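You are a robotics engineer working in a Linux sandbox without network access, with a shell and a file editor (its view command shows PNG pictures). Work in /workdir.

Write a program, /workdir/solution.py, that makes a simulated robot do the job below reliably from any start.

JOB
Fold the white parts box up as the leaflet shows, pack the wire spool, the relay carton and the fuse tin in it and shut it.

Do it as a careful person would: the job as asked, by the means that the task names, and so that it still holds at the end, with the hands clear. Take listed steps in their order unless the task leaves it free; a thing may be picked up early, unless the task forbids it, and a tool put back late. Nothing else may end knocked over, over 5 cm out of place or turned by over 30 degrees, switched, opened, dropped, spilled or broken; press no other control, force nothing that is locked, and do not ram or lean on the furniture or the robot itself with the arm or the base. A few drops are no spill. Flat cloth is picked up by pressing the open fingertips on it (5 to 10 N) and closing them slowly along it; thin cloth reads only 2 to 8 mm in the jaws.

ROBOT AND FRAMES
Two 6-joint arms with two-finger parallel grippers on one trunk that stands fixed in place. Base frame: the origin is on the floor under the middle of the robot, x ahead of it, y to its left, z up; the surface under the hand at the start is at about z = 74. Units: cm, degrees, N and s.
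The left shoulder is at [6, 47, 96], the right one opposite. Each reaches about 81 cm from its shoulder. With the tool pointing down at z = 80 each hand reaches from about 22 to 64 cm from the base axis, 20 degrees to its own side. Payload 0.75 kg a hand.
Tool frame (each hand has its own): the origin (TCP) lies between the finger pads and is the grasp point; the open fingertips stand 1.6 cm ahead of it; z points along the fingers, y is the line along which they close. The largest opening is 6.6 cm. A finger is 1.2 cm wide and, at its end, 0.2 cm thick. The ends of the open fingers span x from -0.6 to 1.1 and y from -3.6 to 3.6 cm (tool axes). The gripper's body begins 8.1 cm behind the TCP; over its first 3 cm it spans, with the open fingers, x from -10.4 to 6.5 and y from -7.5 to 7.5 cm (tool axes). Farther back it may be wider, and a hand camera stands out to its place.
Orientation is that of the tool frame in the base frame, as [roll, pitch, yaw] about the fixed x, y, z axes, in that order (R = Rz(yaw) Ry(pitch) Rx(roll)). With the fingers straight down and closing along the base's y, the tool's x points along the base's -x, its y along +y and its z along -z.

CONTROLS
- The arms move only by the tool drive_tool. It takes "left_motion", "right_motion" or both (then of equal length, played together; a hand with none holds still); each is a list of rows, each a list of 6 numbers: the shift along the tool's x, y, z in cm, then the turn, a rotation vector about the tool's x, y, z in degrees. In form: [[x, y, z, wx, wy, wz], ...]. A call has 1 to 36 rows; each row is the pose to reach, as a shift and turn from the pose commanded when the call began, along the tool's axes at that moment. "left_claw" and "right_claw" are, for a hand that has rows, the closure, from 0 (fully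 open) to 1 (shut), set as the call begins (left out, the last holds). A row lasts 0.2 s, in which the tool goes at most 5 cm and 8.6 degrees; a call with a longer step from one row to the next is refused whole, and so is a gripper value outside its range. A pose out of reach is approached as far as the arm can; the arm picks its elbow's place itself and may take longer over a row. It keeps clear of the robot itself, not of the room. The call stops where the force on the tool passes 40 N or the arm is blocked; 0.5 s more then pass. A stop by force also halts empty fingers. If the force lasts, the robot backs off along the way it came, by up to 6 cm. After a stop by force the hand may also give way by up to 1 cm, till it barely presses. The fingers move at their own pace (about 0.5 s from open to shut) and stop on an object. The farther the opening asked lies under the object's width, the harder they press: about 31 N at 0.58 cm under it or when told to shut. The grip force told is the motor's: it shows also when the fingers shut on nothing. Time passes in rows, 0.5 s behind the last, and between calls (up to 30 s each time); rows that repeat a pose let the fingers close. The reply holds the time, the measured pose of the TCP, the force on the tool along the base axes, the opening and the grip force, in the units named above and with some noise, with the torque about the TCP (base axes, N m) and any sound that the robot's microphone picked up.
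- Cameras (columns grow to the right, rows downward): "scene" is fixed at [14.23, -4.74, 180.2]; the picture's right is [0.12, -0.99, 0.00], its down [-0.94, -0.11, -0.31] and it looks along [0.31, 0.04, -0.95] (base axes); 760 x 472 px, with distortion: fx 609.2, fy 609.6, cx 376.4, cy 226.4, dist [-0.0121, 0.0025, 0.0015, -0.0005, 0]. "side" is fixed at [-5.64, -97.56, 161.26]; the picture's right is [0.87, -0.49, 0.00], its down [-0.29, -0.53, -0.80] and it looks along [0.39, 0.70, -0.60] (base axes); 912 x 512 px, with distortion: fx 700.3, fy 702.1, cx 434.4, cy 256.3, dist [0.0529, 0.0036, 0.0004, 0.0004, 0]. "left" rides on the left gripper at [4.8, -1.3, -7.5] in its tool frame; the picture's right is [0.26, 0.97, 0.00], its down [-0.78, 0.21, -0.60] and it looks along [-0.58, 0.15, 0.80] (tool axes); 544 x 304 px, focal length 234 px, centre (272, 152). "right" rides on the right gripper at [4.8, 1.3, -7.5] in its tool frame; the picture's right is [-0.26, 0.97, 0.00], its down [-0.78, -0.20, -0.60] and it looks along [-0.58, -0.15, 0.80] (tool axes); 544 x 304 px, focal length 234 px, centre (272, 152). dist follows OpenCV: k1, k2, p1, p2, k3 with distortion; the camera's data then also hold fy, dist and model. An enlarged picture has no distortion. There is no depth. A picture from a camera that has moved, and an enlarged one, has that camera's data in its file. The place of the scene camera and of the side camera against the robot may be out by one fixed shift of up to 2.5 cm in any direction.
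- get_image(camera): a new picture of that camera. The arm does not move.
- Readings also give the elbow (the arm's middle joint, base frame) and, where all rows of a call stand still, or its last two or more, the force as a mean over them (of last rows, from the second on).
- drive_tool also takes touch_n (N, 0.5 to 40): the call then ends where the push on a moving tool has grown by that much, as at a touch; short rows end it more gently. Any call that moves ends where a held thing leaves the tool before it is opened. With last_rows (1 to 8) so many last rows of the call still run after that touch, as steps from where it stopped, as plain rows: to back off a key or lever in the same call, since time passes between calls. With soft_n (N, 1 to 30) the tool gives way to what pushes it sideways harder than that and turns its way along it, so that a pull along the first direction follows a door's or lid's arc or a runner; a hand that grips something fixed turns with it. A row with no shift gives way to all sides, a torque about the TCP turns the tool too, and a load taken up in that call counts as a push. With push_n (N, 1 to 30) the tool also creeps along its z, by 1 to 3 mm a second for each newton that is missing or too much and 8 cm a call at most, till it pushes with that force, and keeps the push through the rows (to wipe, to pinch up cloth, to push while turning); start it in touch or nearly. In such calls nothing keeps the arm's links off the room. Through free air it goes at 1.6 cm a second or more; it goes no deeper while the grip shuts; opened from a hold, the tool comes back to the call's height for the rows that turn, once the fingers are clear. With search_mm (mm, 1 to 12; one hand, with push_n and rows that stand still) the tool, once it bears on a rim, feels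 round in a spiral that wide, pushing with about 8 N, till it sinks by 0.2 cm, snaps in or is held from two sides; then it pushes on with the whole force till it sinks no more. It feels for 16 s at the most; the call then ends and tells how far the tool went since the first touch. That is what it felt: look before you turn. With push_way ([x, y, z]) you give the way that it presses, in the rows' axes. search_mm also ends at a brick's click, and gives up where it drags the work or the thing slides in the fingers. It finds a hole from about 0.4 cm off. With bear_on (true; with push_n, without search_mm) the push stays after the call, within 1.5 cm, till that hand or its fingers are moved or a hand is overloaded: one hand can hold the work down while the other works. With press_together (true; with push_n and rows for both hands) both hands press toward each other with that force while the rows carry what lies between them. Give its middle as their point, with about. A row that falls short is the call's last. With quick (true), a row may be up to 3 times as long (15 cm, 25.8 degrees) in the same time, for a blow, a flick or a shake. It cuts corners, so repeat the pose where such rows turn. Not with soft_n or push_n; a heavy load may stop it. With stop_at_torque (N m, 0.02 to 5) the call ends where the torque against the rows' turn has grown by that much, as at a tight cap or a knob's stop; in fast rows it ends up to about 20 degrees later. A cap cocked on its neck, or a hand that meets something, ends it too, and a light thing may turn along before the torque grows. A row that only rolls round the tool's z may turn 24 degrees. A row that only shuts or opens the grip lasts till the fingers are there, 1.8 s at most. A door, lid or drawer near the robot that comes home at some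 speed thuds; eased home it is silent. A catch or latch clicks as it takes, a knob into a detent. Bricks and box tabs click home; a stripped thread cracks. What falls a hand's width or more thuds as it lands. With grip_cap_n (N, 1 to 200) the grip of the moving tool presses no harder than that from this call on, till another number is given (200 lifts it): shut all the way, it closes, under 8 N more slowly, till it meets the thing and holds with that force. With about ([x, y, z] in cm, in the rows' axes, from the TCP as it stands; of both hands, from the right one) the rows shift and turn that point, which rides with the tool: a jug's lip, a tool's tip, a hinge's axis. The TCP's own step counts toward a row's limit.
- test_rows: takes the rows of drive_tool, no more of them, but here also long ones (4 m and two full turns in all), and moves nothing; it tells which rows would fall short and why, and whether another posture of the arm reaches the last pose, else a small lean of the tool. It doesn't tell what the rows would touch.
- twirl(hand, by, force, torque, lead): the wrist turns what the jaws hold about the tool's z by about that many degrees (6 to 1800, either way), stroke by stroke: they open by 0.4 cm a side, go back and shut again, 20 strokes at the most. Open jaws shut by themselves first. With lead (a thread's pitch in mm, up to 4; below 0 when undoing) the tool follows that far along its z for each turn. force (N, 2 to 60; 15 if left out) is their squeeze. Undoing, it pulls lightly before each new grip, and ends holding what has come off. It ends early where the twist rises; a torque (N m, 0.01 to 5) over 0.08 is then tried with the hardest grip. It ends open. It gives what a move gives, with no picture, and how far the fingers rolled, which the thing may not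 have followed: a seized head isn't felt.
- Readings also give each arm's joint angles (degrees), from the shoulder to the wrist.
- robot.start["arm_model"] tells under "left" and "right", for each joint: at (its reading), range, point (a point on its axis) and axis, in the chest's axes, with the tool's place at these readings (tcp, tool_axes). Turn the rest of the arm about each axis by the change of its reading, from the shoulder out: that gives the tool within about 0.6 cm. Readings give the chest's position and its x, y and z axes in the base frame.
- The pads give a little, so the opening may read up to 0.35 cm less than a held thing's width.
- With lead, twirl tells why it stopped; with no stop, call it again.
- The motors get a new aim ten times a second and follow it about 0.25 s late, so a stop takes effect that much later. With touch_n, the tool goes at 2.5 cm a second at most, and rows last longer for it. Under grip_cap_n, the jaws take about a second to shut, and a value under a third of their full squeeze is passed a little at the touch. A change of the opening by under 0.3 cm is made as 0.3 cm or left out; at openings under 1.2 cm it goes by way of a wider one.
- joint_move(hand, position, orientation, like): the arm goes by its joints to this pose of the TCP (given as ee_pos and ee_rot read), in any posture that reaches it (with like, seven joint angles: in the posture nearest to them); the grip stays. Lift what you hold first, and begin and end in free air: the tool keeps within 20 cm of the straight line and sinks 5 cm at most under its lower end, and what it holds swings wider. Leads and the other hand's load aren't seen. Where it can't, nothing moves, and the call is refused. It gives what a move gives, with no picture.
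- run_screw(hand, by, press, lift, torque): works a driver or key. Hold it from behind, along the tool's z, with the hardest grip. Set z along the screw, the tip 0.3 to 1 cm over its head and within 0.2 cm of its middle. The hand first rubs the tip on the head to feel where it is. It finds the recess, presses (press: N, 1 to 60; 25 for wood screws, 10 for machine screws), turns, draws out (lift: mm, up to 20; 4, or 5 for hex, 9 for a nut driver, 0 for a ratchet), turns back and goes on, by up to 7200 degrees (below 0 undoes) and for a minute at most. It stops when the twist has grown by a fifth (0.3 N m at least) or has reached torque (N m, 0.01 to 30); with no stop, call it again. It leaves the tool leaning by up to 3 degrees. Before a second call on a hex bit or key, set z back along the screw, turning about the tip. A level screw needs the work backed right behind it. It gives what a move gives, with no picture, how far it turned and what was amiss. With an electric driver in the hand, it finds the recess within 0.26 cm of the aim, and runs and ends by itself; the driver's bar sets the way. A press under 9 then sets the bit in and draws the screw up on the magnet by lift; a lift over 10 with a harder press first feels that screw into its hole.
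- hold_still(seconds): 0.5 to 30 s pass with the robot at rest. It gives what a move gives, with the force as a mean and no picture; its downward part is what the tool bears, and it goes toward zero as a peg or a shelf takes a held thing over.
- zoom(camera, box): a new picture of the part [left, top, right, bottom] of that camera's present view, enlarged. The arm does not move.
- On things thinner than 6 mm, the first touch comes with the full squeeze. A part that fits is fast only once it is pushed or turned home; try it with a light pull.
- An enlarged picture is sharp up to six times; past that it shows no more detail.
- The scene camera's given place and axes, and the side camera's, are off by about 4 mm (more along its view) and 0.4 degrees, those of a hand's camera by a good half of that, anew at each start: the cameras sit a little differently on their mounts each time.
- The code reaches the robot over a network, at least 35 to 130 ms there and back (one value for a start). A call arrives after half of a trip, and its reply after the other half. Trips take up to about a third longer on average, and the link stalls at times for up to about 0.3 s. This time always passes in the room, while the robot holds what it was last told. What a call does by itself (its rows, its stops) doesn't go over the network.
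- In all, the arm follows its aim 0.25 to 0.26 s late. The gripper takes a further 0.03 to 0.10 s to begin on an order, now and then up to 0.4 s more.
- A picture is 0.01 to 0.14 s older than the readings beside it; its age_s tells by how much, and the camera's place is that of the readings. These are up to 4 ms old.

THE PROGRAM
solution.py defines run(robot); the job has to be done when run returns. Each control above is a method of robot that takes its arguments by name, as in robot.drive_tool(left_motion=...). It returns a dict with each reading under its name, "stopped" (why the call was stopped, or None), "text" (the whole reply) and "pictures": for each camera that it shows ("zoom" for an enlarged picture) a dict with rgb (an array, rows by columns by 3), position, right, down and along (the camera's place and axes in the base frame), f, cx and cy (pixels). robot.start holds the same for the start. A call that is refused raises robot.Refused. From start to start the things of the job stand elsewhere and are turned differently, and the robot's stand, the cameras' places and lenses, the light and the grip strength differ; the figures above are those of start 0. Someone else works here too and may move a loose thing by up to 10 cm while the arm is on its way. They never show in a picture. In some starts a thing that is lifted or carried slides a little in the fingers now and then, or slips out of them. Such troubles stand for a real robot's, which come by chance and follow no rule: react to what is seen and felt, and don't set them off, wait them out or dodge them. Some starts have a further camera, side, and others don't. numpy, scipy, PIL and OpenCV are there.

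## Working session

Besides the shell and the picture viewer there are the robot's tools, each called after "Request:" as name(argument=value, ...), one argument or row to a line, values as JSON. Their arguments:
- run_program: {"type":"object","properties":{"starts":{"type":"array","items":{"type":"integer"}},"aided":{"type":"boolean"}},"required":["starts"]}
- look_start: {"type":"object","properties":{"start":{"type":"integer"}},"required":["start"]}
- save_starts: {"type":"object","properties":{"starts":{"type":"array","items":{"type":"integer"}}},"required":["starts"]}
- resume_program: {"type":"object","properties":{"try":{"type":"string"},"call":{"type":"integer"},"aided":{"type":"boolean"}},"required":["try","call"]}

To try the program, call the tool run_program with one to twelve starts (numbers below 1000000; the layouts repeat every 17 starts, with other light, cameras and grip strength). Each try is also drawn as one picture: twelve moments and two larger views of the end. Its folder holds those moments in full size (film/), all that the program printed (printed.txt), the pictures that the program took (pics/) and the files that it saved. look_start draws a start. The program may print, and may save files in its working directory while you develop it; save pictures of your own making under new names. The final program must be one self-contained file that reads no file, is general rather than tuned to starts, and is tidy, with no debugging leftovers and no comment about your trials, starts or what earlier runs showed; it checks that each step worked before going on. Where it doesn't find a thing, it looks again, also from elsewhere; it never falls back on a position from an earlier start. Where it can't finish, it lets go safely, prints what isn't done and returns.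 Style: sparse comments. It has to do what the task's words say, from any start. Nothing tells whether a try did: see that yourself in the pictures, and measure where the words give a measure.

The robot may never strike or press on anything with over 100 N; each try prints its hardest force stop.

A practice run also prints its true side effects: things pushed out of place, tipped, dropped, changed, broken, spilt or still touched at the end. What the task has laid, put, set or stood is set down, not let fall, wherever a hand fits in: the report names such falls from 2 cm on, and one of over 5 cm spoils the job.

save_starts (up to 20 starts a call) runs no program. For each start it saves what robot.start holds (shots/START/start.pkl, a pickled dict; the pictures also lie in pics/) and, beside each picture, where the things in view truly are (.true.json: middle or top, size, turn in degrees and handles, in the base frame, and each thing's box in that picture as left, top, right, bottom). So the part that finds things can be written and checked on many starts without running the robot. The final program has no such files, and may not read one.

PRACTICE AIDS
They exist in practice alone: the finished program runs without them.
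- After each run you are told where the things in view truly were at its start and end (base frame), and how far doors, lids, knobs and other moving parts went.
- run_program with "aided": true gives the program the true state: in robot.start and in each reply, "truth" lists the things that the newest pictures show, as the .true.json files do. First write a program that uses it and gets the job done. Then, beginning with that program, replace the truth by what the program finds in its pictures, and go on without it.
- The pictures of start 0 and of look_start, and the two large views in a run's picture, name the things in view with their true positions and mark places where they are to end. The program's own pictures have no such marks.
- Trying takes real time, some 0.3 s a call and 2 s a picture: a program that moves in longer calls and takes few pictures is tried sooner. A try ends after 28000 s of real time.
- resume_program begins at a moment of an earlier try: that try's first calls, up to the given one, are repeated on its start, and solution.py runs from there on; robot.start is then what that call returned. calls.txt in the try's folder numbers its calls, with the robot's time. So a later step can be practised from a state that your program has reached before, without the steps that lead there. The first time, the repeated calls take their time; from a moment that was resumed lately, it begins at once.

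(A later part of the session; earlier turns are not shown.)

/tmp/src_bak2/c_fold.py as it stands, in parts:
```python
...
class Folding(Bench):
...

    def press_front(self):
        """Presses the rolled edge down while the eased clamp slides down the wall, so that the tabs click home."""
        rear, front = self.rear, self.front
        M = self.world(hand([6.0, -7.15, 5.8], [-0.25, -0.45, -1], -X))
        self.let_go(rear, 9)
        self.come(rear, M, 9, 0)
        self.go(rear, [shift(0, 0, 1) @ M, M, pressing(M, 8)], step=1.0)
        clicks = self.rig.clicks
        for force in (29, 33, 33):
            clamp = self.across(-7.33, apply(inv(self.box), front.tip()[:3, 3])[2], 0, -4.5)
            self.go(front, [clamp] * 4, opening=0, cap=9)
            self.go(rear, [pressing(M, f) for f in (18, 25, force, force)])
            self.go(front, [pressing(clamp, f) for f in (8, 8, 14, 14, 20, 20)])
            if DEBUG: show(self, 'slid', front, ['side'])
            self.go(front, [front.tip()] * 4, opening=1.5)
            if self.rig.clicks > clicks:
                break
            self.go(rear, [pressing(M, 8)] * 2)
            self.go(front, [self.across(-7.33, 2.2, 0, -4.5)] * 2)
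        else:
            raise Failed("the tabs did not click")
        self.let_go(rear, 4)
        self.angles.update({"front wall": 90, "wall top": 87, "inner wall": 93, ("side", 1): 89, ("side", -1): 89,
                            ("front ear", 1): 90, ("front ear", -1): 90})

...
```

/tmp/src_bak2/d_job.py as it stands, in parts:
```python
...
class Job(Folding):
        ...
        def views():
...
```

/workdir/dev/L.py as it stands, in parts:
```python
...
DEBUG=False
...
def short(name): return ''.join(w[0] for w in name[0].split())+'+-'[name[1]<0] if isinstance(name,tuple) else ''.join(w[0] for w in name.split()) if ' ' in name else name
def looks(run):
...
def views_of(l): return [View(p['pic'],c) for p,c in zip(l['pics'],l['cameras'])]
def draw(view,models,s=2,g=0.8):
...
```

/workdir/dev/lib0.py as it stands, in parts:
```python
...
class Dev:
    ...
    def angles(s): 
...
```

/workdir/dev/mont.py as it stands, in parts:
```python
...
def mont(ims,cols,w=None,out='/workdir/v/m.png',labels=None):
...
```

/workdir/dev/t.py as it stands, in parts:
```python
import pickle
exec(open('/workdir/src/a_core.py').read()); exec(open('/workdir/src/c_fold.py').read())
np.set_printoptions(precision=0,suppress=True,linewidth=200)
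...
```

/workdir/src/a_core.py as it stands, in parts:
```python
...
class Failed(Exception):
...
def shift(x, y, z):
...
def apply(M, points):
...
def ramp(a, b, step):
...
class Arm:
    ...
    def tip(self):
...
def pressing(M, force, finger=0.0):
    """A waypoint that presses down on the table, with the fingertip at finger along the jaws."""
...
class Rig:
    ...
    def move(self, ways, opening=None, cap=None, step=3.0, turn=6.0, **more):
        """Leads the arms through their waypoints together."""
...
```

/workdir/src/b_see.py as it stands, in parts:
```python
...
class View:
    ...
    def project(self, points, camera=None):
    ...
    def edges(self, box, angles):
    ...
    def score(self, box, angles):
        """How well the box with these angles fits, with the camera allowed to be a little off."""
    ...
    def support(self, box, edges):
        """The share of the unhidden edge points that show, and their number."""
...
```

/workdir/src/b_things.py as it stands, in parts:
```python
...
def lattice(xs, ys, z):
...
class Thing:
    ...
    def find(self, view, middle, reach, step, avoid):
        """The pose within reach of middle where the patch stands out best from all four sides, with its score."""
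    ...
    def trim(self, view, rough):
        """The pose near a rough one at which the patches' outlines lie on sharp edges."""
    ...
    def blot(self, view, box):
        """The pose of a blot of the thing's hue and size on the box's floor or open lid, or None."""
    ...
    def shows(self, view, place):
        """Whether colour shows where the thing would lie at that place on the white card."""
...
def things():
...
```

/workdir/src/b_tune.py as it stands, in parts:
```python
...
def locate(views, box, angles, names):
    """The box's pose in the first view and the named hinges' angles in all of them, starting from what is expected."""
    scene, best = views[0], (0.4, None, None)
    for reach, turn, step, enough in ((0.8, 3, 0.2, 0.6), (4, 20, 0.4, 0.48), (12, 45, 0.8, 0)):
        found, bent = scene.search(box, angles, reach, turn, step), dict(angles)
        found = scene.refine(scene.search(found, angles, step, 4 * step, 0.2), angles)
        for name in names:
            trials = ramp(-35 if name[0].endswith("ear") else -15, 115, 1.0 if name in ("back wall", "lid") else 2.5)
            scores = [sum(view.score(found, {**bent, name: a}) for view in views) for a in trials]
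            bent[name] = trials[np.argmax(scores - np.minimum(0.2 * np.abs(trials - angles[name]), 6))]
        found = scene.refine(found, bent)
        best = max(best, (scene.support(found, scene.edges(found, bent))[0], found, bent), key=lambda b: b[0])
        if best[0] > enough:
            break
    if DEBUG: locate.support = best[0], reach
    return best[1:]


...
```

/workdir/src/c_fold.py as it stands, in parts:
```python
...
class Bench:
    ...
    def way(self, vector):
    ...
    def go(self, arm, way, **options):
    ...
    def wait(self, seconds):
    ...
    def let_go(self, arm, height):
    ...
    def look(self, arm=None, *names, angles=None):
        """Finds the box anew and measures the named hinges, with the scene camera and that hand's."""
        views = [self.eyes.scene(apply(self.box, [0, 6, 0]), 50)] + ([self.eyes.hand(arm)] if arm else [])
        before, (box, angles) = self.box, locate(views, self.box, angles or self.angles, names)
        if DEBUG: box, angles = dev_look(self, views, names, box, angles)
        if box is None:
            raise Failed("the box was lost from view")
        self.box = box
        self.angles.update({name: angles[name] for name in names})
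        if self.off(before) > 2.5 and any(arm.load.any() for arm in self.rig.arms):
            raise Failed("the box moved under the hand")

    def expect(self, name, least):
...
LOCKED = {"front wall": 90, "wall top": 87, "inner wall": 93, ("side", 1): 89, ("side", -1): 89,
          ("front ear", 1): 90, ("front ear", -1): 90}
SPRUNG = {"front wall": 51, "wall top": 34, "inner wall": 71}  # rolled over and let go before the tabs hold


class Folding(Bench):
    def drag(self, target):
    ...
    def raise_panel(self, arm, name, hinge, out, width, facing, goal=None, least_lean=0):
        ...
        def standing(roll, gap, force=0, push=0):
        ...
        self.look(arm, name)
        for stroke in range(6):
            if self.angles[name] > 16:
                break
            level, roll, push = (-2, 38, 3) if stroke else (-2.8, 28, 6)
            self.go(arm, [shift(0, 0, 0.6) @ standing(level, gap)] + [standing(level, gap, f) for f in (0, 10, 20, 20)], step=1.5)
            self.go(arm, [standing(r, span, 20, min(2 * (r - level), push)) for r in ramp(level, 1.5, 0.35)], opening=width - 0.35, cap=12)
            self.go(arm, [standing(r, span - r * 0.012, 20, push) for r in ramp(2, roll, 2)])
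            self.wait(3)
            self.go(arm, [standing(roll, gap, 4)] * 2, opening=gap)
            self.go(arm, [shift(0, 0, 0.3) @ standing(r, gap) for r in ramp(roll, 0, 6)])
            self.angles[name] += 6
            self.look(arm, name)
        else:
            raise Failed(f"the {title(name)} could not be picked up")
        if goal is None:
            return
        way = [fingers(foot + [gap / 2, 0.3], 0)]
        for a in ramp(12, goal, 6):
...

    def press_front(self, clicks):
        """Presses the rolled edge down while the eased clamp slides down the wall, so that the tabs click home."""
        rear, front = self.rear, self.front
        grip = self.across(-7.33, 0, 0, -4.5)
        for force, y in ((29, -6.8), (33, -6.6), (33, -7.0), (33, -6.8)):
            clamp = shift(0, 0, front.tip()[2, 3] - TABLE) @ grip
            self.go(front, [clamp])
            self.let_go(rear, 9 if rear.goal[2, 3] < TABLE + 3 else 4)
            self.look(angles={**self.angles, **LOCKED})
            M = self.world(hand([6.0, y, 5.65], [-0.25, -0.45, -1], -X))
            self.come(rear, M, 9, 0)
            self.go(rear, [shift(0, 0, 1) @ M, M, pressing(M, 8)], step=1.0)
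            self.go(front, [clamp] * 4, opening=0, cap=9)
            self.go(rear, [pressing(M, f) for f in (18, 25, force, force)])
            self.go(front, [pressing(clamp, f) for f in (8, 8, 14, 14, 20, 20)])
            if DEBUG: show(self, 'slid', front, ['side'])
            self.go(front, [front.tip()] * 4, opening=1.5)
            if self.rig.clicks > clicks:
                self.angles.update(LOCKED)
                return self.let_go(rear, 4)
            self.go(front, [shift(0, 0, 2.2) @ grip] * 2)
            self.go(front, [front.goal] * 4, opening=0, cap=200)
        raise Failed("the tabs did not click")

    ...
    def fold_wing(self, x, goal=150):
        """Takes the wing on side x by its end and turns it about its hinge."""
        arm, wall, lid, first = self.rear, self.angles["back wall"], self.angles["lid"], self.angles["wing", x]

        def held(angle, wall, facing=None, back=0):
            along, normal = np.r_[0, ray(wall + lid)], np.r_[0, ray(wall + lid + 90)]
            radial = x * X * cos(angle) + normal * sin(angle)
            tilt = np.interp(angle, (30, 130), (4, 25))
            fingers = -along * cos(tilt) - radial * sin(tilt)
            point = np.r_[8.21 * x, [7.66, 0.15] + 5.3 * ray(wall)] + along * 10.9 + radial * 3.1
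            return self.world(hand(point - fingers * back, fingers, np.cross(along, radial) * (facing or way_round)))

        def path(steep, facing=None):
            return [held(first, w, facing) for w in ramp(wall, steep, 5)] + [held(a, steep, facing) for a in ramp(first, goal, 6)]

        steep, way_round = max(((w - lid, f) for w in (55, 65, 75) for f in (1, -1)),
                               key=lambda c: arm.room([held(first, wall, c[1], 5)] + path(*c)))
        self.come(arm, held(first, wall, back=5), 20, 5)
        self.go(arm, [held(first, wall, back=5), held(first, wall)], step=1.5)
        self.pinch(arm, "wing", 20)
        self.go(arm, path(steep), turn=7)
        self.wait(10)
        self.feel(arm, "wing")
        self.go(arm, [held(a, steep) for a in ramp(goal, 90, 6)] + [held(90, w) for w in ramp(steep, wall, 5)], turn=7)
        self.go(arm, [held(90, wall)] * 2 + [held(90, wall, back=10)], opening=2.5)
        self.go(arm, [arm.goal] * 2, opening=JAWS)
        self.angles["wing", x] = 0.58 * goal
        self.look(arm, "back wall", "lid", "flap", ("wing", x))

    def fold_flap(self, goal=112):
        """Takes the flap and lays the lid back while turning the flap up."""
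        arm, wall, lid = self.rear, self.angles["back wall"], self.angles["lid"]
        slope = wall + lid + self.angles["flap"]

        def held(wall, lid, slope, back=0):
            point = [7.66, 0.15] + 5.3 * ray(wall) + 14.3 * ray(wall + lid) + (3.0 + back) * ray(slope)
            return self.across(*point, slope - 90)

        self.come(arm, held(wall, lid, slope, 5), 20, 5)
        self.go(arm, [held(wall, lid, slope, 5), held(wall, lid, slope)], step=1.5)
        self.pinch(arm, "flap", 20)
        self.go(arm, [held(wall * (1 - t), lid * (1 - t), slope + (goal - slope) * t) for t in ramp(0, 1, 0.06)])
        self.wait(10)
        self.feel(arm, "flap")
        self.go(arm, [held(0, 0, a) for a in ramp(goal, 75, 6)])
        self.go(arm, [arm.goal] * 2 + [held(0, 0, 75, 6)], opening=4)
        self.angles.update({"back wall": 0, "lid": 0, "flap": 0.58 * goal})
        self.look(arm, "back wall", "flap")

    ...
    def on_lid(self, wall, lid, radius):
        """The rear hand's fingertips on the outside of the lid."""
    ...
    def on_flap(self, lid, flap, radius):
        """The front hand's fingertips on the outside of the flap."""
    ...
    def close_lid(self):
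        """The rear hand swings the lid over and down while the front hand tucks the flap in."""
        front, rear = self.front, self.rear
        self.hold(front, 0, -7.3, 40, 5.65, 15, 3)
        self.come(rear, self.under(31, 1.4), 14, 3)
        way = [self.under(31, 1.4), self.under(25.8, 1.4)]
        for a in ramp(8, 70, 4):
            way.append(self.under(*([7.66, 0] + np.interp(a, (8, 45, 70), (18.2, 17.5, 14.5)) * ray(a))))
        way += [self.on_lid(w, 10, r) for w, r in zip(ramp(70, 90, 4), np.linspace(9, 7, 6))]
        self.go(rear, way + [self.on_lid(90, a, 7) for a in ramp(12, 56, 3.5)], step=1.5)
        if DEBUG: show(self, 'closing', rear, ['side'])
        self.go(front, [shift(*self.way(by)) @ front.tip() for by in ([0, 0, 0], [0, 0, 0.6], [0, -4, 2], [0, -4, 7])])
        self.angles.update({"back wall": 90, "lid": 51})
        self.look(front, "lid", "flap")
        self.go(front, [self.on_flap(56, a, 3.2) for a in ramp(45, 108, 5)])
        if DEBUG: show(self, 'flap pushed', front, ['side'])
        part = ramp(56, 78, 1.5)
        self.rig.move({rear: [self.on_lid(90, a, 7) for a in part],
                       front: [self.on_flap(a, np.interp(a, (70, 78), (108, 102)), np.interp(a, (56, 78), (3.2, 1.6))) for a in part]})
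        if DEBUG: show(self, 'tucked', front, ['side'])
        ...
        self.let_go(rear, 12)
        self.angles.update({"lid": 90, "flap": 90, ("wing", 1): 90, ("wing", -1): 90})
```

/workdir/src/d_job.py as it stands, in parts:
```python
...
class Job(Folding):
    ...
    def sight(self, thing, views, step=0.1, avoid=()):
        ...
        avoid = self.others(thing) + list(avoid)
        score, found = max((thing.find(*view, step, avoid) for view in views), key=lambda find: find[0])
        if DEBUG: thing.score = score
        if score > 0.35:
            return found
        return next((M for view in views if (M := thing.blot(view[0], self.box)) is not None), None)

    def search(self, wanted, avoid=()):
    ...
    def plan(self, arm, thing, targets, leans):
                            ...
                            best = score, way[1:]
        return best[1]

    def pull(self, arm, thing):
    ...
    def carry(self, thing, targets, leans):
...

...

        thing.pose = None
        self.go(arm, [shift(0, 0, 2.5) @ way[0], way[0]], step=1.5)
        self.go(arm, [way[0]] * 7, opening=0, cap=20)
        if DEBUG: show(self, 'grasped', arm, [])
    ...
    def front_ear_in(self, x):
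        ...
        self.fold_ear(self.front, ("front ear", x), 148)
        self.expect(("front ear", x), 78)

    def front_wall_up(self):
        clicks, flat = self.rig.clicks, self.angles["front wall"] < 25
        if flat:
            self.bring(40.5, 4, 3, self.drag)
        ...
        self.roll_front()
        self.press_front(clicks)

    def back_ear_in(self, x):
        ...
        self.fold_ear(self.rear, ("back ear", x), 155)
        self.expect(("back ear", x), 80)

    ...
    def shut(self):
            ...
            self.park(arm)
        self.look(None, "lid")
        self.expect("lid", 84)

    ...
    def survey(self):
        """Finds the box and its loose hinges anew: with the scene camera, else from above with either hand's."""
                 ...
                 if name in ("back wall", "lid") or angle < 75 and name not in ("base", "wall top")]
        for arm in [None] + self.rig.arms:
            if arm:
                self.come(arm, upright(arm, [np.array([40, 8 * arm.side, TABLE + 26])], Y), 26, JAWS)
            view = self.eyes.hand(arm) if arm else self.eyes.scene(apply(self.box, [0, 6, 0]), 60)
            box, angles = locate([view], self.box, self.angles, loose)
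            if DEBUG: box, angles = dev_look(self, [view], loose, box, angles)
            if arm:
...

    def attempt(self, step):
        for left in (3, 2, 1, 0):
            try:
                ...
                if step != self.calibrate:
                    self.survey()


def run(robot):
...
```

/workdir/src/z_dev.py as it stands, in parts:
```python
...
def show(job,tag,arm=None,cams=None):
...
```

View /workdir/v/m.png

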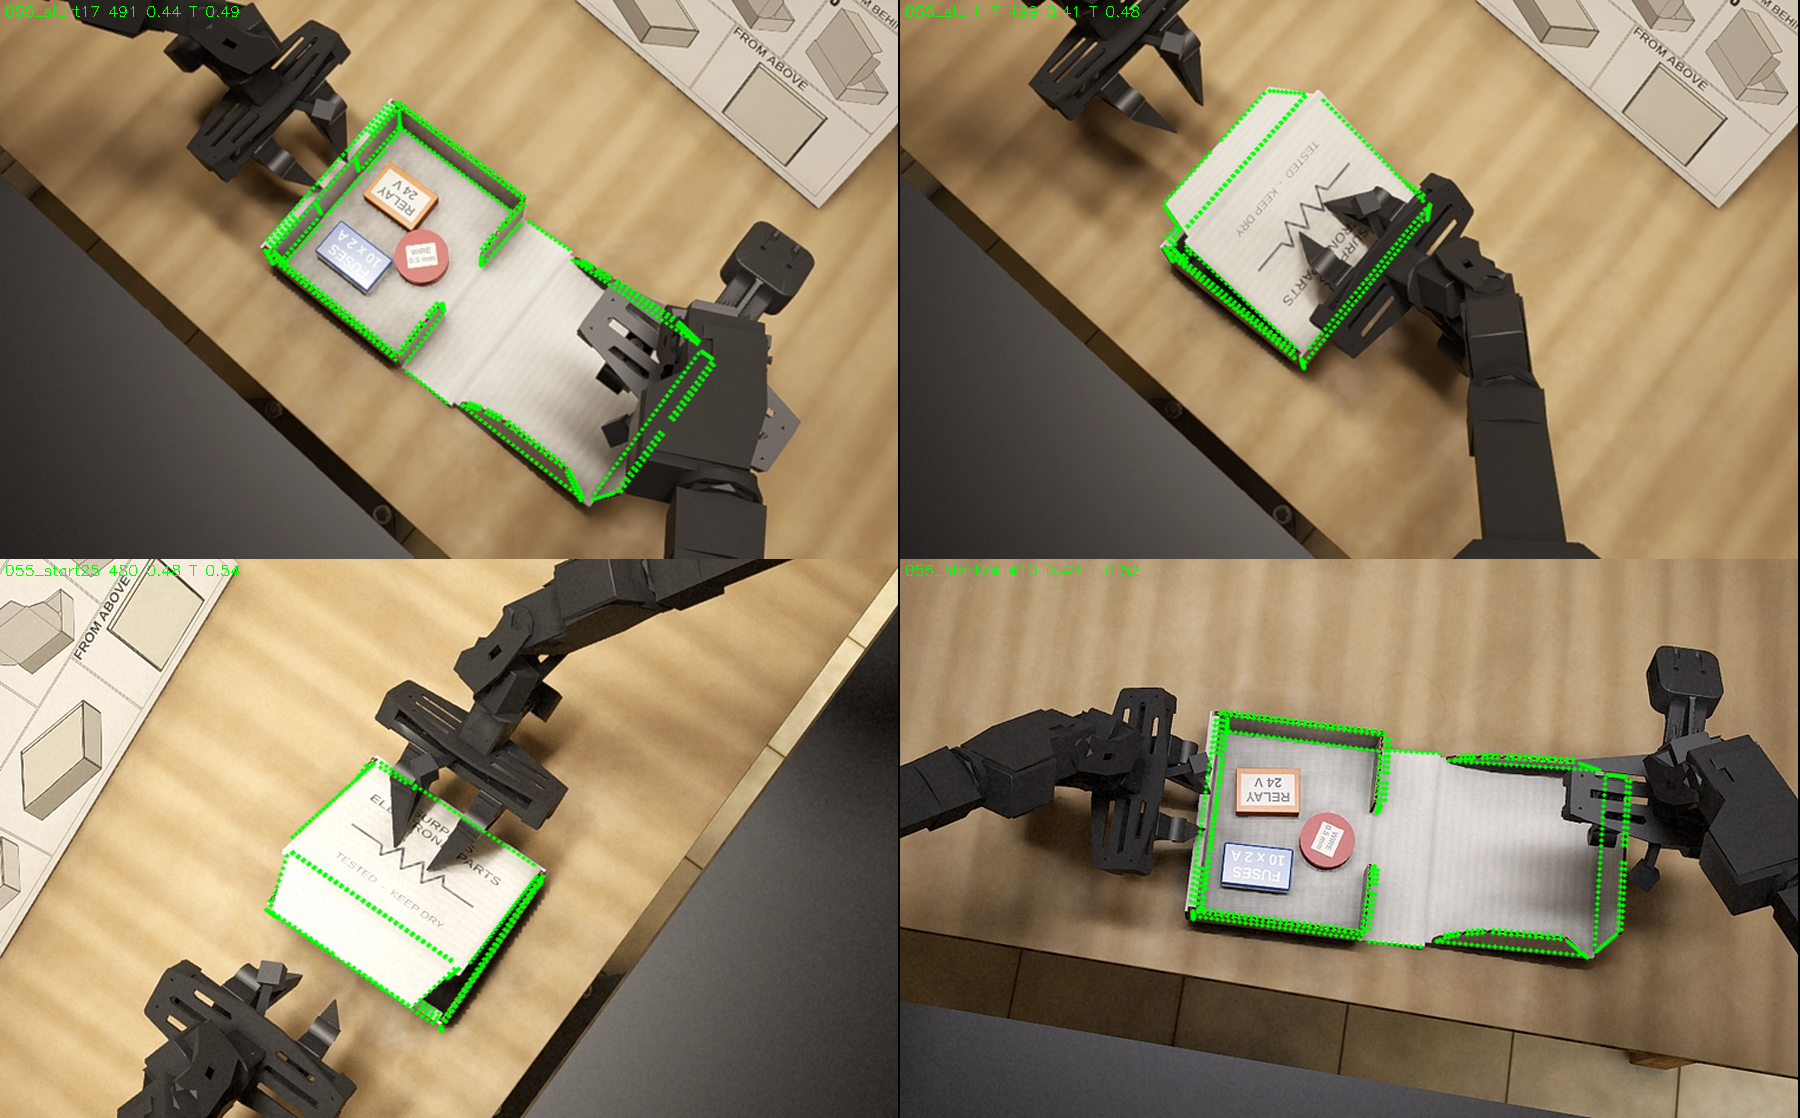

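```bash
cd /workdir; grep -E "^\[9 " -A3 runs/055_start20/out.txt | cut -c1-900; python3 dev/tp.py 055_start20 318 330 | cut -c1-220; echo; for s in 17 21 22 23 24 25 26; do grep -E "^\[9 " runs/055_start$s/out.txt | cut -c1-330; done; python3 - <<'E'
import pickle,numpy as np
for s in (17,20,21,22,23,24,25,26):
    T,m=pickle.load(open(f'/workdir/runs/055_start{s}/trace.pkl','rb')); m=dict(m); ks=sorted(m)+[99]; m[99]=len(T)
    print(s,[int(max([np.linalg.norm(T[i][1][h]['force']) for i in range(m[a],m[b]) for h in('left','right')]+[0])) for a,b in zip(ks,ks[1:])])
E
```

```text
[9 back wall up n307 t660] 312:s66 flap-2 | 321:s67 flap12 | !! 326 ['stopped in row 1 (right hand): the force on the tool passed its limit at 43 N (the readings are from after the stop); the comman | RETRY 326 the move was stopped: stopped in row 1 (right hand): the force on the tool passed its limit at 43 N (the readings are from after the stop); the commanded pose is now the measured one
337:s69 bw0 lid0 w+0 w-0 flap22(31) | 345:s66 flap25(31) | 350 back up: s+=90 s-=90 iw=93 lid=15 flap=32 e[-0.5 -0 0.4] F[2 2 2] op 2.99 | 355:s64 bw44 lid0 flap25(32) | 
[10 wings in n355 t761] 367:s63 bw42 lid0 flap-10(-4) w-88 | 
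[11 wings in n367 t804] 378:s63 bw41 lid1 flap-10(-1) w+88 | 
318 F:[ 0.31 -7.83 5.57] g[ 0.08 -7.09 5.92] F[-0. -1. 19.] o3.05 R:[-0.06 29.54 0.71] g[-0. 29.36 0.6 ] F[-2. -2. -2.] o5.94
320 F:[ 0.31 -7.83 5.57] g[ 0.08 -7.09 5.92] F[ 1. -2. 21.] o3.05 R:[-0.09 29.51 0.7 ] g[-0. 29.36 0.6 ] F[-1. -1. -1.] o5.94
322 F:[ 0.29 -7.78 5.56] g[ 0.08 -7.03 5.92] F[-1. 2. 17.] o3.06 R:[ 0.22 29.69 0.18] g[ 0. 29.36 0.2 ] F[-0. -3. 19.] o5.98
323 F:[ 0.29 -7.78 5.55] g[ 0.08 -7.03 5.92] F[-2. 1. 16.] o3.06 R:[ 0.23 29.14 0.31] g[ 0. 29.13 0.37] F[ 6. 5. 25.] o4.96
324 F:[ 0.28 -7.8 5.55] g[ 0.08 -7.03 5.92] F[-1. -0. 20.] o3.06 R:[ 0.15 28.58 1.66] g[ 0. 28.38 1.84] F[ 4. 9. 26.] o4.44
325 F:[ 0.28 -7.8 5.55] g[ 0.08 -7.03 5.92] F[-0. -1. 20.] o3.06 R:[ 0.14 28.57 1.68] g[ 0. 28.38 1.84] F[ 5. 10. 26.] o4.44
326 F:[ 0.28 -7.77 5.56] g[ 0.08 -7.03 5.92] F[ 0. -1. 3.] o3.02 R:[ 0.21 29.09 2.17] g[ 0. 28.73 2.12] F[2. 1. 1.] o5.71
327 F:[ 0.28 -7.81 5.51] g[ 0.28 -7.77 5.56] F[-2. 2. 3.] o4.22 R:[ 0.11 28.94 2.05] g[ 0.21 29.09 2.17] F[-0. -0. 1.] o5.18
328 F:[ 0.48 -10.48 9.42] g[ 0.27 -10.15 9.96] F[-2. 2. -2.] o4.24 R:[ 0.11 28.93 2.04] g[ 0.21 29.09 2.17] F[-0. -1. -0.] o5.18
329 F:[ 0.5 -10.51 11.55] g[ 0.27 -10.15 12. ] F[ 1. -0. -2.] o4.24 R:[ 0.11 28.93 2.04] g[ 0.21 29.09 2.17] F[-0. -0. 0.] o5.18
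330 F:[ 11.7 -48.37 27.74] g[ 11.34 -48.55 28. ] F[-0. 0. -2.] o6.6 R:[ 0.12 28.92 2.03] g[ 0.21 29.09 2.17] F[-0. -0. 1.] o5.18

[9 back wall up n328 t716] 333:s55R4 flap0 | 342:s55R4 flap12 | 351:s54R4 flap30 | 356 back up: s-=89 wt=85 iw=94 lid=15 flap=32 e[-0.3 -0.2 0.4] F[3 2 1] op 3.13 | 361:s60R4 e0.4 bw43 lid0 flap30 | 
[9 back wall up n310 t673] 315:s71 flap-2 | 324:s71 flap2 | 333:s71 flap22 | 338 back up: s+=90 iw=93 lid=15 flap=26 e[-0.4 -0 0.3] F[2 1 2] op 2.9 | 343:s70 bw43 lid0 flap22(26) | 
[9 back wall up n287 t625] 292:s65 flap-2 | 301:s66 flap12 | 310:s64 flap30 | 315 back up: s+=90 iw=93 lid=14 flap=33 e[-0.2 -0.1 0.5] F[1 2 2] op 2.97 | 320:s64 bw43 lid0 flap30 | 
[9 back wall up n300 t647] 305:s63 flap0 | 314:s65 flap12 | 323:s66 flap28 | 328 back up: s+=90 s-=89 wt=86 iw=94 lid=14 flap=31 e[-0.3 0 0.4] F[1 1 2] op 3.1 | 333:s67 bw43 lid0 flap28 | 
[9 back wall up n267 t582] 272:s75 flap0 | 281:s74 flap5 | 290:s74 flap22 | 295 back up: s+=90 wt=85 iw=94 lid=14 flap=25 e[-0.4 -0.1 0 ] F[0 1 1] op 2.99 | 300:s71 bw42 lid0 flap25 | 
[9 back wall up n328 t710] 333:s68 flap-2 | 342:s68 flap10(16) | 351:s68 flap22(34)BAD | 356 back up: s-=89 wt=86 iw=94 lid=16 flap=35 e[-0.2 -0.2 0.4] F[2 2 3] op 3.17 | 361:s61 bw49 lid0(4) flap22(35)BAD | 
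[9 back wall up n300 t661] 305:s66 flap0 | 314:s65 flap5 | 323:s67 flap22 | 328 back up: s-=90 iw=94 lid=14 flap=26 e[-0.1 -0.1 0.3] F[2 2 0] op 3.12 | 333:s69 bw43 lid0 flap25 | 
17 [7, 8, 25, 32, 18, 18, 31, 20, 20, 31, 20, 20, 18, 19, 19, 18, 19, 4, 22]
20 [7, 4, 25, 31, 16, 17, 33, 20, 21, 31, 21, 19, 19, 18, 19, 19, 5, 5, 22]
21 [6, 7, 23, 31, 17, 17, 32, 21, 22, 30, 22, 21, 21, 21, 20, 4, 6, 6, 20]
22 [7, 4, 27, 28, 18, 18, 31, 20, 20, 31, 19, 20, 19, 19, 19, 18, 5, 7, 21]
23 [6, 4, 25, 31, 18, 19, 32, 21, 21, 30, 22, 21, 20, 20, 20, 19, 5, 5, 20]
24 [6, 2, 25, 30, 17, 18, 31, 18, 18, 28, 18, 18, 17, 18, 17, 17, 4, 6, 21]
25 [6, 4, 27, 31, 18, 18, 33, 22, 22, 35, 21, 21, 21, 20, 20, 19, 7, 5, 21]
26 [7, 5, 25, 30, 17, 18, 29, 18, 18, 28, 17, 17, 17, 17, 17, 17, 5, 4, 20]
```

```bash
cd /workdir; for s in 17 20 21 22 23 24 25 26; do grep -E "^\[1[012] " runs/055_start$s/out.txt | sed 's/\[[^]]*\]//' | tr '\n' ' ' | cut -c1-300; echo; done; cd dev; cat > w12.py <<'E'
"""w12 RUN n name: score curves of a hinge in each view, with overlays"""
from L import *
ims=[];lab=[]
for run,n,key in zip(sys.argv[1::3],sys.argv[2::3],sys.argv[3::3]):
  for l in looks(run):
    if l['n']==int(n):
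        name=[k for k in l['angles'] if short(k)==key][0]; A=dict(l['found_angles']); print(run,n,key,'prior',round(l['angles'][name]),'found',round(A[name]),'true',l['true_angles'][name])
        for v in views_of(l):
            lo=-30 if A[name]<60 or key=='flap' else 50; sc=np.array([v.score(l['found'],{**A,name:a}) for a in range(lo,110,5)]); print('  from',lo,(sc-sc.min()).round().astype(int))
            ims.append(draw(v,[(l['found'],A),(l['found'],{**A,name:l['true_angles'][name]})],1)); lab.append(f"{run} {n}")
mont(ims,4,470,labels=lab)
E
grep -ho "[0-9]*:s[^|]*BAD[^|]*" ../runs/055_*/out.txt
```

```text
 373:s49R4 bw42 lid0 flap48(-4)BAD w-88 |   384:s61 bw42 lid1 flap0 w+88 |   394:s55R4 bw0 flap65 |  

 367:s63 bw42 lid0 flap-10(-4) w-88 |   378:s63 bw41 lid1 flap-10(-1) w+88 |   388:s61 bw0 flap65 |  

 355:s72 bw41 lid0 flap-5 w-88 |   366:s75 bw41 lid0 flap-2 w+88 |   376:s72 bw2 flap62 |  

 332:s68 bw43 lid-4 flap0(-4) w-88 |   343:s73 bw44 lid-4 flap2 w+88 |   353:s69 bw1 flap65 |  

 345:s55R4 bw41 lid0 flap85(-4)BAD w-85 |   356:s65 bw41 lid0 flap-2 w+88 |   366:s61 bw-1 flap65 |  

 312:s72 bw40 lid-1 flap-2(-8) w-85 |   323:s70 bw40 lid0 flap-2 w+88 |   333:s69 bw-1 flap62 |  

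 373:s72R4 bw43 lid0 flap0(-4) w-85 |   384:s74 bw43 lid0 flap0(-4) w+85 |   394:s67 bw1 flap60(65) |  

 345:s68 bw42 lid1 flap-8 w-88 |   356:s69 e0.4 bw41 lid0 flap5(2) w+88 |   366:s65 bw-1 flap65 |  

373:s49R4 bw42 lid0 flap48(-4)BAD w-88 
121:s58R4 fe--10 be--35(-7)BAD s-85 
345:s55R4 bw41 lid0 flap85(-4)BAD w-85 
300:s66 be+78(88)BAD 
328:s67 be+100(90)BAD 
351:s68 flap22(34)BAD 
361:s61 bw49 lid0(4) flap22(35)BAD 
467:s51R4 e0.8 lid86(34)BAD 
```

```bash
cd /workdir/dev; python3 w12.py 055_start17 373 flap 055_start23 345 flap 055_start25 300 be+ 055_start25 351 flap
```

```text
055_start17 373 flap prior 30 found 48 true -3.8
  from -30 [ 8  7  8  9 10 24  5  7  8  4  5  4  3  5  0  3  7  3  3 10 10  6  7  8  4  4  2  5]
  from -30 [ 2  2  2  2  2  2  2  2  2  2  2  2  2  1  0 14 16 19 19 21 18 17 17 17 17 18 18 17]
055_start23 345 flap prior 28 found 85 true -3.7
  from -30 [ 8  8  9  9 15 28  0  9 11  9 10  6 10  6  7  4 14  8  4 10 14 11 12 14 10 15  8 11]
  from -30 [ 3  3  3  3  3  3  3  3  3  3  3  3  3  3  3  2  0 14 14 14 15 16 18 16 15 14 15 16]
055_start25 300 be+ prior 91 found 78 true 88.4
  from 50 [1 1 1 1 3 4 4 6 1 1 0 2]
  from 50 [3 4 4 5 6 6 5 6 0 4 5 5]
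055_start25 351 flap prior 16 found 22 true 34.2
  from -30 [10 10  9 10 10 12 14 14 15 15 15 16 16 17 16 14 13 10  8  7  6  4  3  2  0  1  0  4]
  from -30 [ 8  7  7  8  8  9 12 13 14 15 16 17 15 12 10  5  5  5  4  6  6  6  6  7  5  2  0  1]
```

View /workdir/v/m.png

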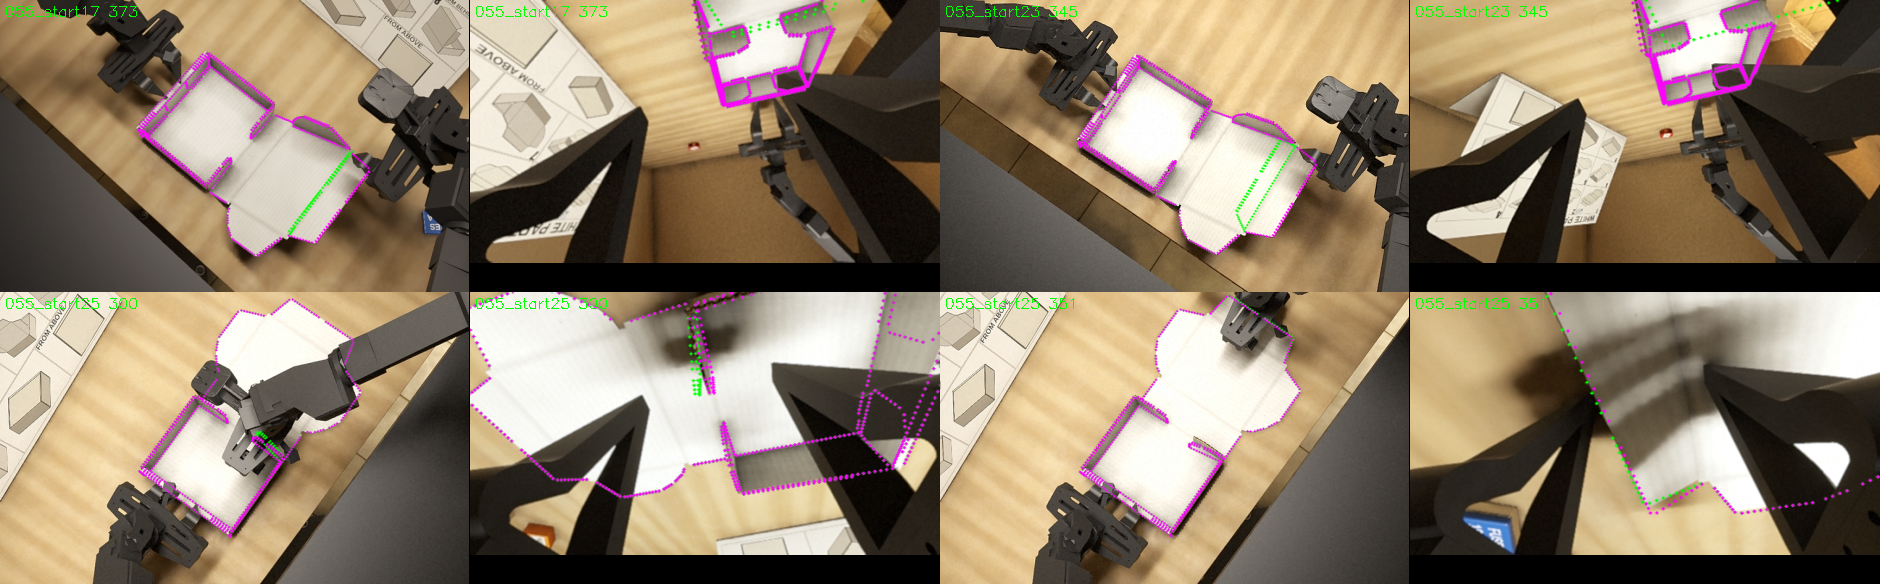

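```bash
cd /workdir; rm -rf /tmp/src_bak3; cp -r src /tmp/src_bak3; python3 - <<'E'
def sub(p,a,b):
    s=open('src/'+p).read(); assert s.count(a)==1,(p,a,s.count(a)); open('src/'+p,'w').write(s.replace(a,b))
sub('b_tune.py','''    """The box's pose in the first view and the named hinges' angles in all of them, starting from what is expected."""
    scene, best = views[0], (0.4, None, None)
''','''    """The box's pose in the first view and the named hinges' angles in all of them, starting from what is expected.

    Returns the share of the edges that show, the pose and the angles."""
    scene, best = views[0], (0, None, None)
''')
sub('b_tune.py','''        best = max(best, (scene.support(found, scene.edges(found, bent))[0], found, bent), key=lambda b: b[0])
''','''        support = scene.support(found, scene.edges(found, bent))[0]
        if support > max(best[0], 0.3 if norm(found - box) < 0.8 else 0.4):
            best = support, found, bent
''')
sub('b_tune.py','    return best[1:]\n','    return best\n')
sub('c_fold.py','before, (box, angles) = self.box, locate(','before, (_, box, angles) = self.box, locate(')
sub('c_fold.py','''            self.wait(3)
            self.go(arm, [standing(roll, gap, 4)] * 2, opening=gap)''','''            self.wait(3)
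            self.go(arm, [standing(roll, span - roll * 0.012, 6)])
            self.go(arm, [standing(roll, gap, 3)] * 2, opening=gap)''')
sub('c_fold.py','''        self.angles["wing", x] = 0.58 * goal
        self.look(arm, "back wall", "lid", "flap", ("wing", x))''','''        self.angles.update({("wing", x): 0.58 * goal, "flap": -2})
        self.look(arm, "back wall", "lid", ("wing", x))''')
sub('c_fold.py','''        arm, wall, lid = self.rear, self.angles["back wall"], self.angles["lid"]
        slope =''','''        self.look(None, "flap")
        arm, wall, lid = self.rear, self.angles["back wall"], self.angles["lid"]
        slope =''')
s=open('src/c_fold.py').read(); i=s.index('        self.go(front, [self.on_flap(56, a, 3.2)')
s=s[:i]+'''        self.go(front, [self.on_flap(56, a, 3.2) for a in ramp(45, 115, 5)])
        if DEBUG: show(self, 'flap pushed', front, ['side'])
        part = ramp(56, 80, 1.5)
        flaps, radii = np.interp(part, (74, 80), (115, 102)), np.interp(part, (72, 80), (3.2, 1.4))
        self.rig.move({rear: [self.on_lid(90, a, 7) for a in part], front: list(map(self.on_flap, part, flaps, radii))})
        if DEBUG: show(self, 'tucked', front, ['side'])
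        self.go(front, [shift(*self.way([0, -4, 3])) @ front.goal])
        self.go(rear, [self.on_lid(90, a, 7) for a in ramp(80, 90, 2)] + [pressing(self.on_lid(90, 90, 7), 2)] * 3)
        if DEBUG: show(self, 'pressed', rear, ['side'])
        if (rear.tip() - rear.goal)[2, 3] > 0.8:
            raise Failed("the lid does not go down")
        self.wait(10)
        self.let_go(rear, 12)
        self.angles.update({"lid": 90, "flap": 90, ("wing", 1): 90, ("wing", -1): 90})
'''
open('src/c_fold.py','w').write(s)
sub('c_fold.py','''SPRUNG = {"front wall": 51, "wall top": 34, "inner wall": 71}  # rolled over and let go before the tabs hold
''','''SPRUNG = {"front wall": 51, "wall top": 34, "inner wall": 71}  # rolled over and let go before the tabs hold
SHUT = {"back wall": 90, "lid": 90, "flap": 90, ("wing", 1): 90, ("wing", -1): 90}
AJAR = {"back wall": 48, "lid": 34, "flap": 66, ("wing", 1): 98, ("wing", -1): 98}  # let go before the flap holds
''')
sub('c_fold.py','''        self.angles.update({"lid": 90, "flap": 90, ("wing", 1): 90, ("wing", -1): 90})''','''        self.angles.update(SHUT)''')
sub('d_job.py','''        score, found = max((thing.find(*view, step, avoid) for view in views), key=lambda find: find[0])
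        if DEBUG: thing.score = score
        if score > 0.35:
            return found
        return next((M for view in views if (M := thing.blot(view[0], self.box)) is not None), None)
''','''        finds = [(*thing.find(view, middle, reach, step, avoid), view) for view, middle, reach in views]
        if DEBUG: thing.score = max(find[0] for find in finds)
        for score, found, view in sorted(finds, key=lambda find: -find[0]):
            found = found if score > 0.35 else thing.blot(view, self.box)
            if found is not None:
                return found if thing.round else thing.trim(view, found)
        return None
''')
sub('d_job.py','''        self.go(arm, [shift(0, 0, 2.5) @ way[0], way[0]], step=1.5)
''','''        self.go(arm, [shift(0, 0, 2.8) @ way[0]], step=1.5)
        self.go(arm, [way[0]], step=0.5, touch_n=20)
''')
sub('d_job.py','self.expect(("front ear", x), 78)','self.expect(("front ear", x), 70)')
sub('d_job.py','self.expect(("back ear", x), 80)','self.expect(("back ear", x), 66)')
sub('d_job.py','''        clicks, flat = self.rig.clicks, self.angles["front wall"] < 25
        if flat:''','''        if self.rig.clicks:
            return self.angles.update(LOCKED)
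        flat = self.angles["front wall"] < 25
        if flat:''')
sub('d_job.py','self.press_front(clicks)','self.press_front()')
sub('c_fold.py','def press_front(self, clicks):','def press_front(self):')
sub('c_fold.py','if self.rig.clicks > clicks:','if self.rig.clicks:')
sub('d_job.py','''        for arm in [None] + self.rig.arms:
            if arm:''','''        guesses = [self.angles] + [{**self.angles, **lid} for lid in (AJAR, SHUT) if self.angles["lid"] > 20]
        for arm in [None] + self.rig.arms:
            if arm:''')
sub('d_job.py','''            box, angles = locate([view], self.box, self.angles, loose)
''','''            _, box, angles = max((locate([view], self.box, guess, loose) for guess in guesses), key=lambda find: find[0])
''')
sub('d_job.py','for left in (3, 2, 1, 0):','for left in range(5, -1, -1):')
E
grep -n "heard" -r runs/0[45]*/out.txt | grep -o "heard[^]]*" | sort | uniq -c
cd dev; cat > w13.py <<'E'
"""end pictures: shut or ajar"""
from L import *
exec(open('/workdir/src/c_fold.py').read())
for d in sorted(sum((glob.glob(f'/workdir/runs/{r}*') for r in sys.argv[1:]),[])):
    run=d.split('/')[-1]; l=looks(run)[-1]
    if 'DONE' not in open(d+'/out.txt').read() or l['angles']['lid']<80: continue
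    v=views_of(l)[0]; S=l['pics'][0]['arms']; v.white=S['extra'].get('whites',{}).get('scene',np.array([235,230,218])); s=f"{run} true {l['true_angles'].get('back wall')} {l['true_angles'].get('lid')}"
    for g in (AJAR,SHUT):
        t0=time.time(); sup,b,a=locate([v],l['box'],{**l['angles'],**g},['back wall','lid']); s+=f" | {sup:.2f} "+(f"{a['back wall']:.0f} {a['lid']:.0f} e{norm(b-l['true_box']):.1f}" if a else '')+f" {time.time()-t0:.0f}s"
    print(s,[bool(t.shows(v,np.array(p))) for t,p in zip(things(),S['things'])])
E
python3 w13.py 053 054 055
```

```text
     12 heard: click, click'Traceback (most recent call last):
  File "/workdir/dev/w13.py", line 10, in <module>
    print(s,[bool(t.shows(v,np.array(p))) for t,p in zip(things(),S['things'])])
                  ~~~~~~~^^^^^^^^^^^^^^^
  File "<string>", line 92, in shows
  File "<string>", line 64, in apply
IndexError: too many indices for array: array is 0-dimensional, but 2 were indexed
```

```bash
cd /workdir/dev; sed -i "s/for t,p in zip(things(),S\['things'\])\]/for t,p in zip(things(),S['things']) if p is not None]/" w13.py; python3 w13.py 054 055
```

```text
054_start2 true 88.3 94.1 | 0.44 70 113 e0.3 12s | 0.70 88 91 e0.0 2s []
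055_start17 true 87.7 92.6 | 0.52 86 96 e0.3 6s | 0.53 86 92 e0.1 5s [False, False, False]
055_start20 true 87.6 92.2 | 0.45 67 109 e0.1 8s | 0.62 87 88 e0.1 1s [False, False, False]
055_start21 true 87.7 92.8 | 0.47 68 113 e0.1 8s | 0.67 86 91 e0.1 1s [False, False, False]
055_start22 true 87.8 94.4 | 0.47 76 102 e0.0 11s | 0.66 88 91 e0.0 3s [False, False, False]
055_start23 true 89.8 92.1 | 0.68 90 91 e0.1 2s | 0.63 92 93 e0.2 2s [False, False, False]
055_start24 true 88.2 92.7 | 0.43 68 112 e0.2 12s | 0.65 88 90 e0.1 3s [False, False, False]
055_start25 true 89.9 89.7 | 0.47 72 105 e0.1 11s | 0.65 88 93 e0.1 1s [False, False, False]
055_start26 true 48.3 33.7 | 0.59 40 33 e0.1 4s | 0.55 89 87 e0.7 4s [False, False, False]
```

```bash
cd /workdir/dev; cat > w14.py <<'E'
from L import *
ims=[]
for run in ('055_start26','055_start17'):
    l=looks(run)[-1]; v=views_of(l)[0]; S=l['pics'][0]['arms']; v.white=S['extra']['whites']['scene']; im=draw(v,[(l['true_box'],{**l['angles'],**l['true_angles']})],1)
    for t,p in zip(things(),S['things']):
        pts=v.project(apply(np.array(p),lattice(ramp(-0.5,0.5,0.25),ramp(-0.5,0.5,0.25),1)*t.size)).reshape(-1,2)
        for q in pts: cv2.circle(im,tuple(q.astype(int)),1,(255,0,0),-1)
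    ims.append(im)
mont(ims,2,760)
E
python3 w14.py
```

```text
(no output)
```

View /workdir/v/m.png

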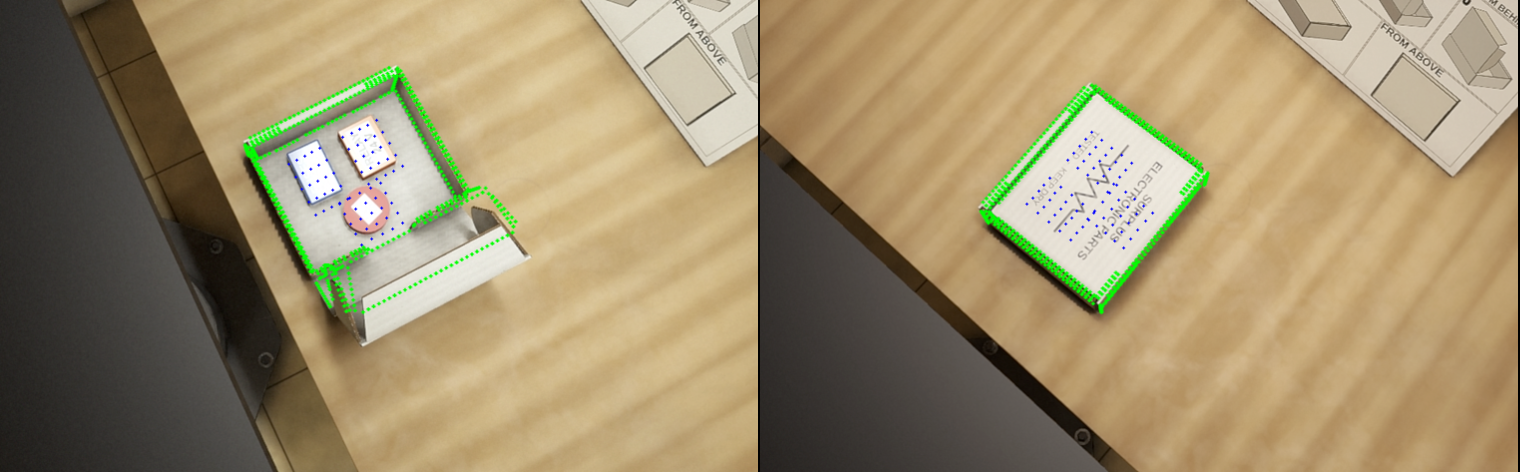

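```bash
cd /workdir; python3 - <<'E'
def sub(p,a,b):
    s=open('src/'+p).read(); assert s.count(a)==1,(p,a,s.count(a)); open('src/'+p,'w').write(s.replace(a,b))
sub('d_job.py','''        self.look(None, "lid")
        self.expect("lid", 84)''','''        self.survey()
        self.expect("back wall", 78)
        self.expect("lid", 82)''')
E
grep -n "locate" dev/mock* | head; echo 'STATE=[]' > src/y_state.py; dev/mk; timeout 550 dev/mockall 2>&1 | tail -25 | cut -c1-250
```

```text
4 calls 317 time 963 {'table:back_wall_up/raise_back': 0}
SURVEY
5 calls 306 time 943 {'leaflet:pack/carry/approach/come': -2.3, 'leaflet:pack/set_aside/carry/approach/come': -4.0, 'leaflet:pack/set_aside/carry': -6.3}
SURVEY
6 calls 318 time 978 {'table:back_wall_up/raise_back': 0}
SURVEY
7 calls 296 time 912 {'table:back_wall_up/raise_back': 0, 'leaflet:pack/carry/approach/come': -1.7, 'leaflet:pack/set_aside/carry/approach/come': -2.4, 'leaflet:pack/set_aside/carry': -4.0}
SURVEY
8 calls 305 time 928 {'table:back_wall_up/raise_back': 0}
SURVEY
9 calls 305 time 931 {}
SURVEY
10 calls 305 time 928 {}
SURVEY
11 calls 294 time 901 {}
SURVEY
12 calls 317 time 961 {'table:back_wall_up/raise_back': 0}
SURVEY
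13 calls 319 time 981 {'table:back_wall_up/raise_back': 0}
SURVEY
14 calls 306 time 931 {}
SURVEY
15 calls 306 time 929 {}
SURVEY
16 calls 304 time 935 {'table:back_wall_up/raise_back': 0}
```

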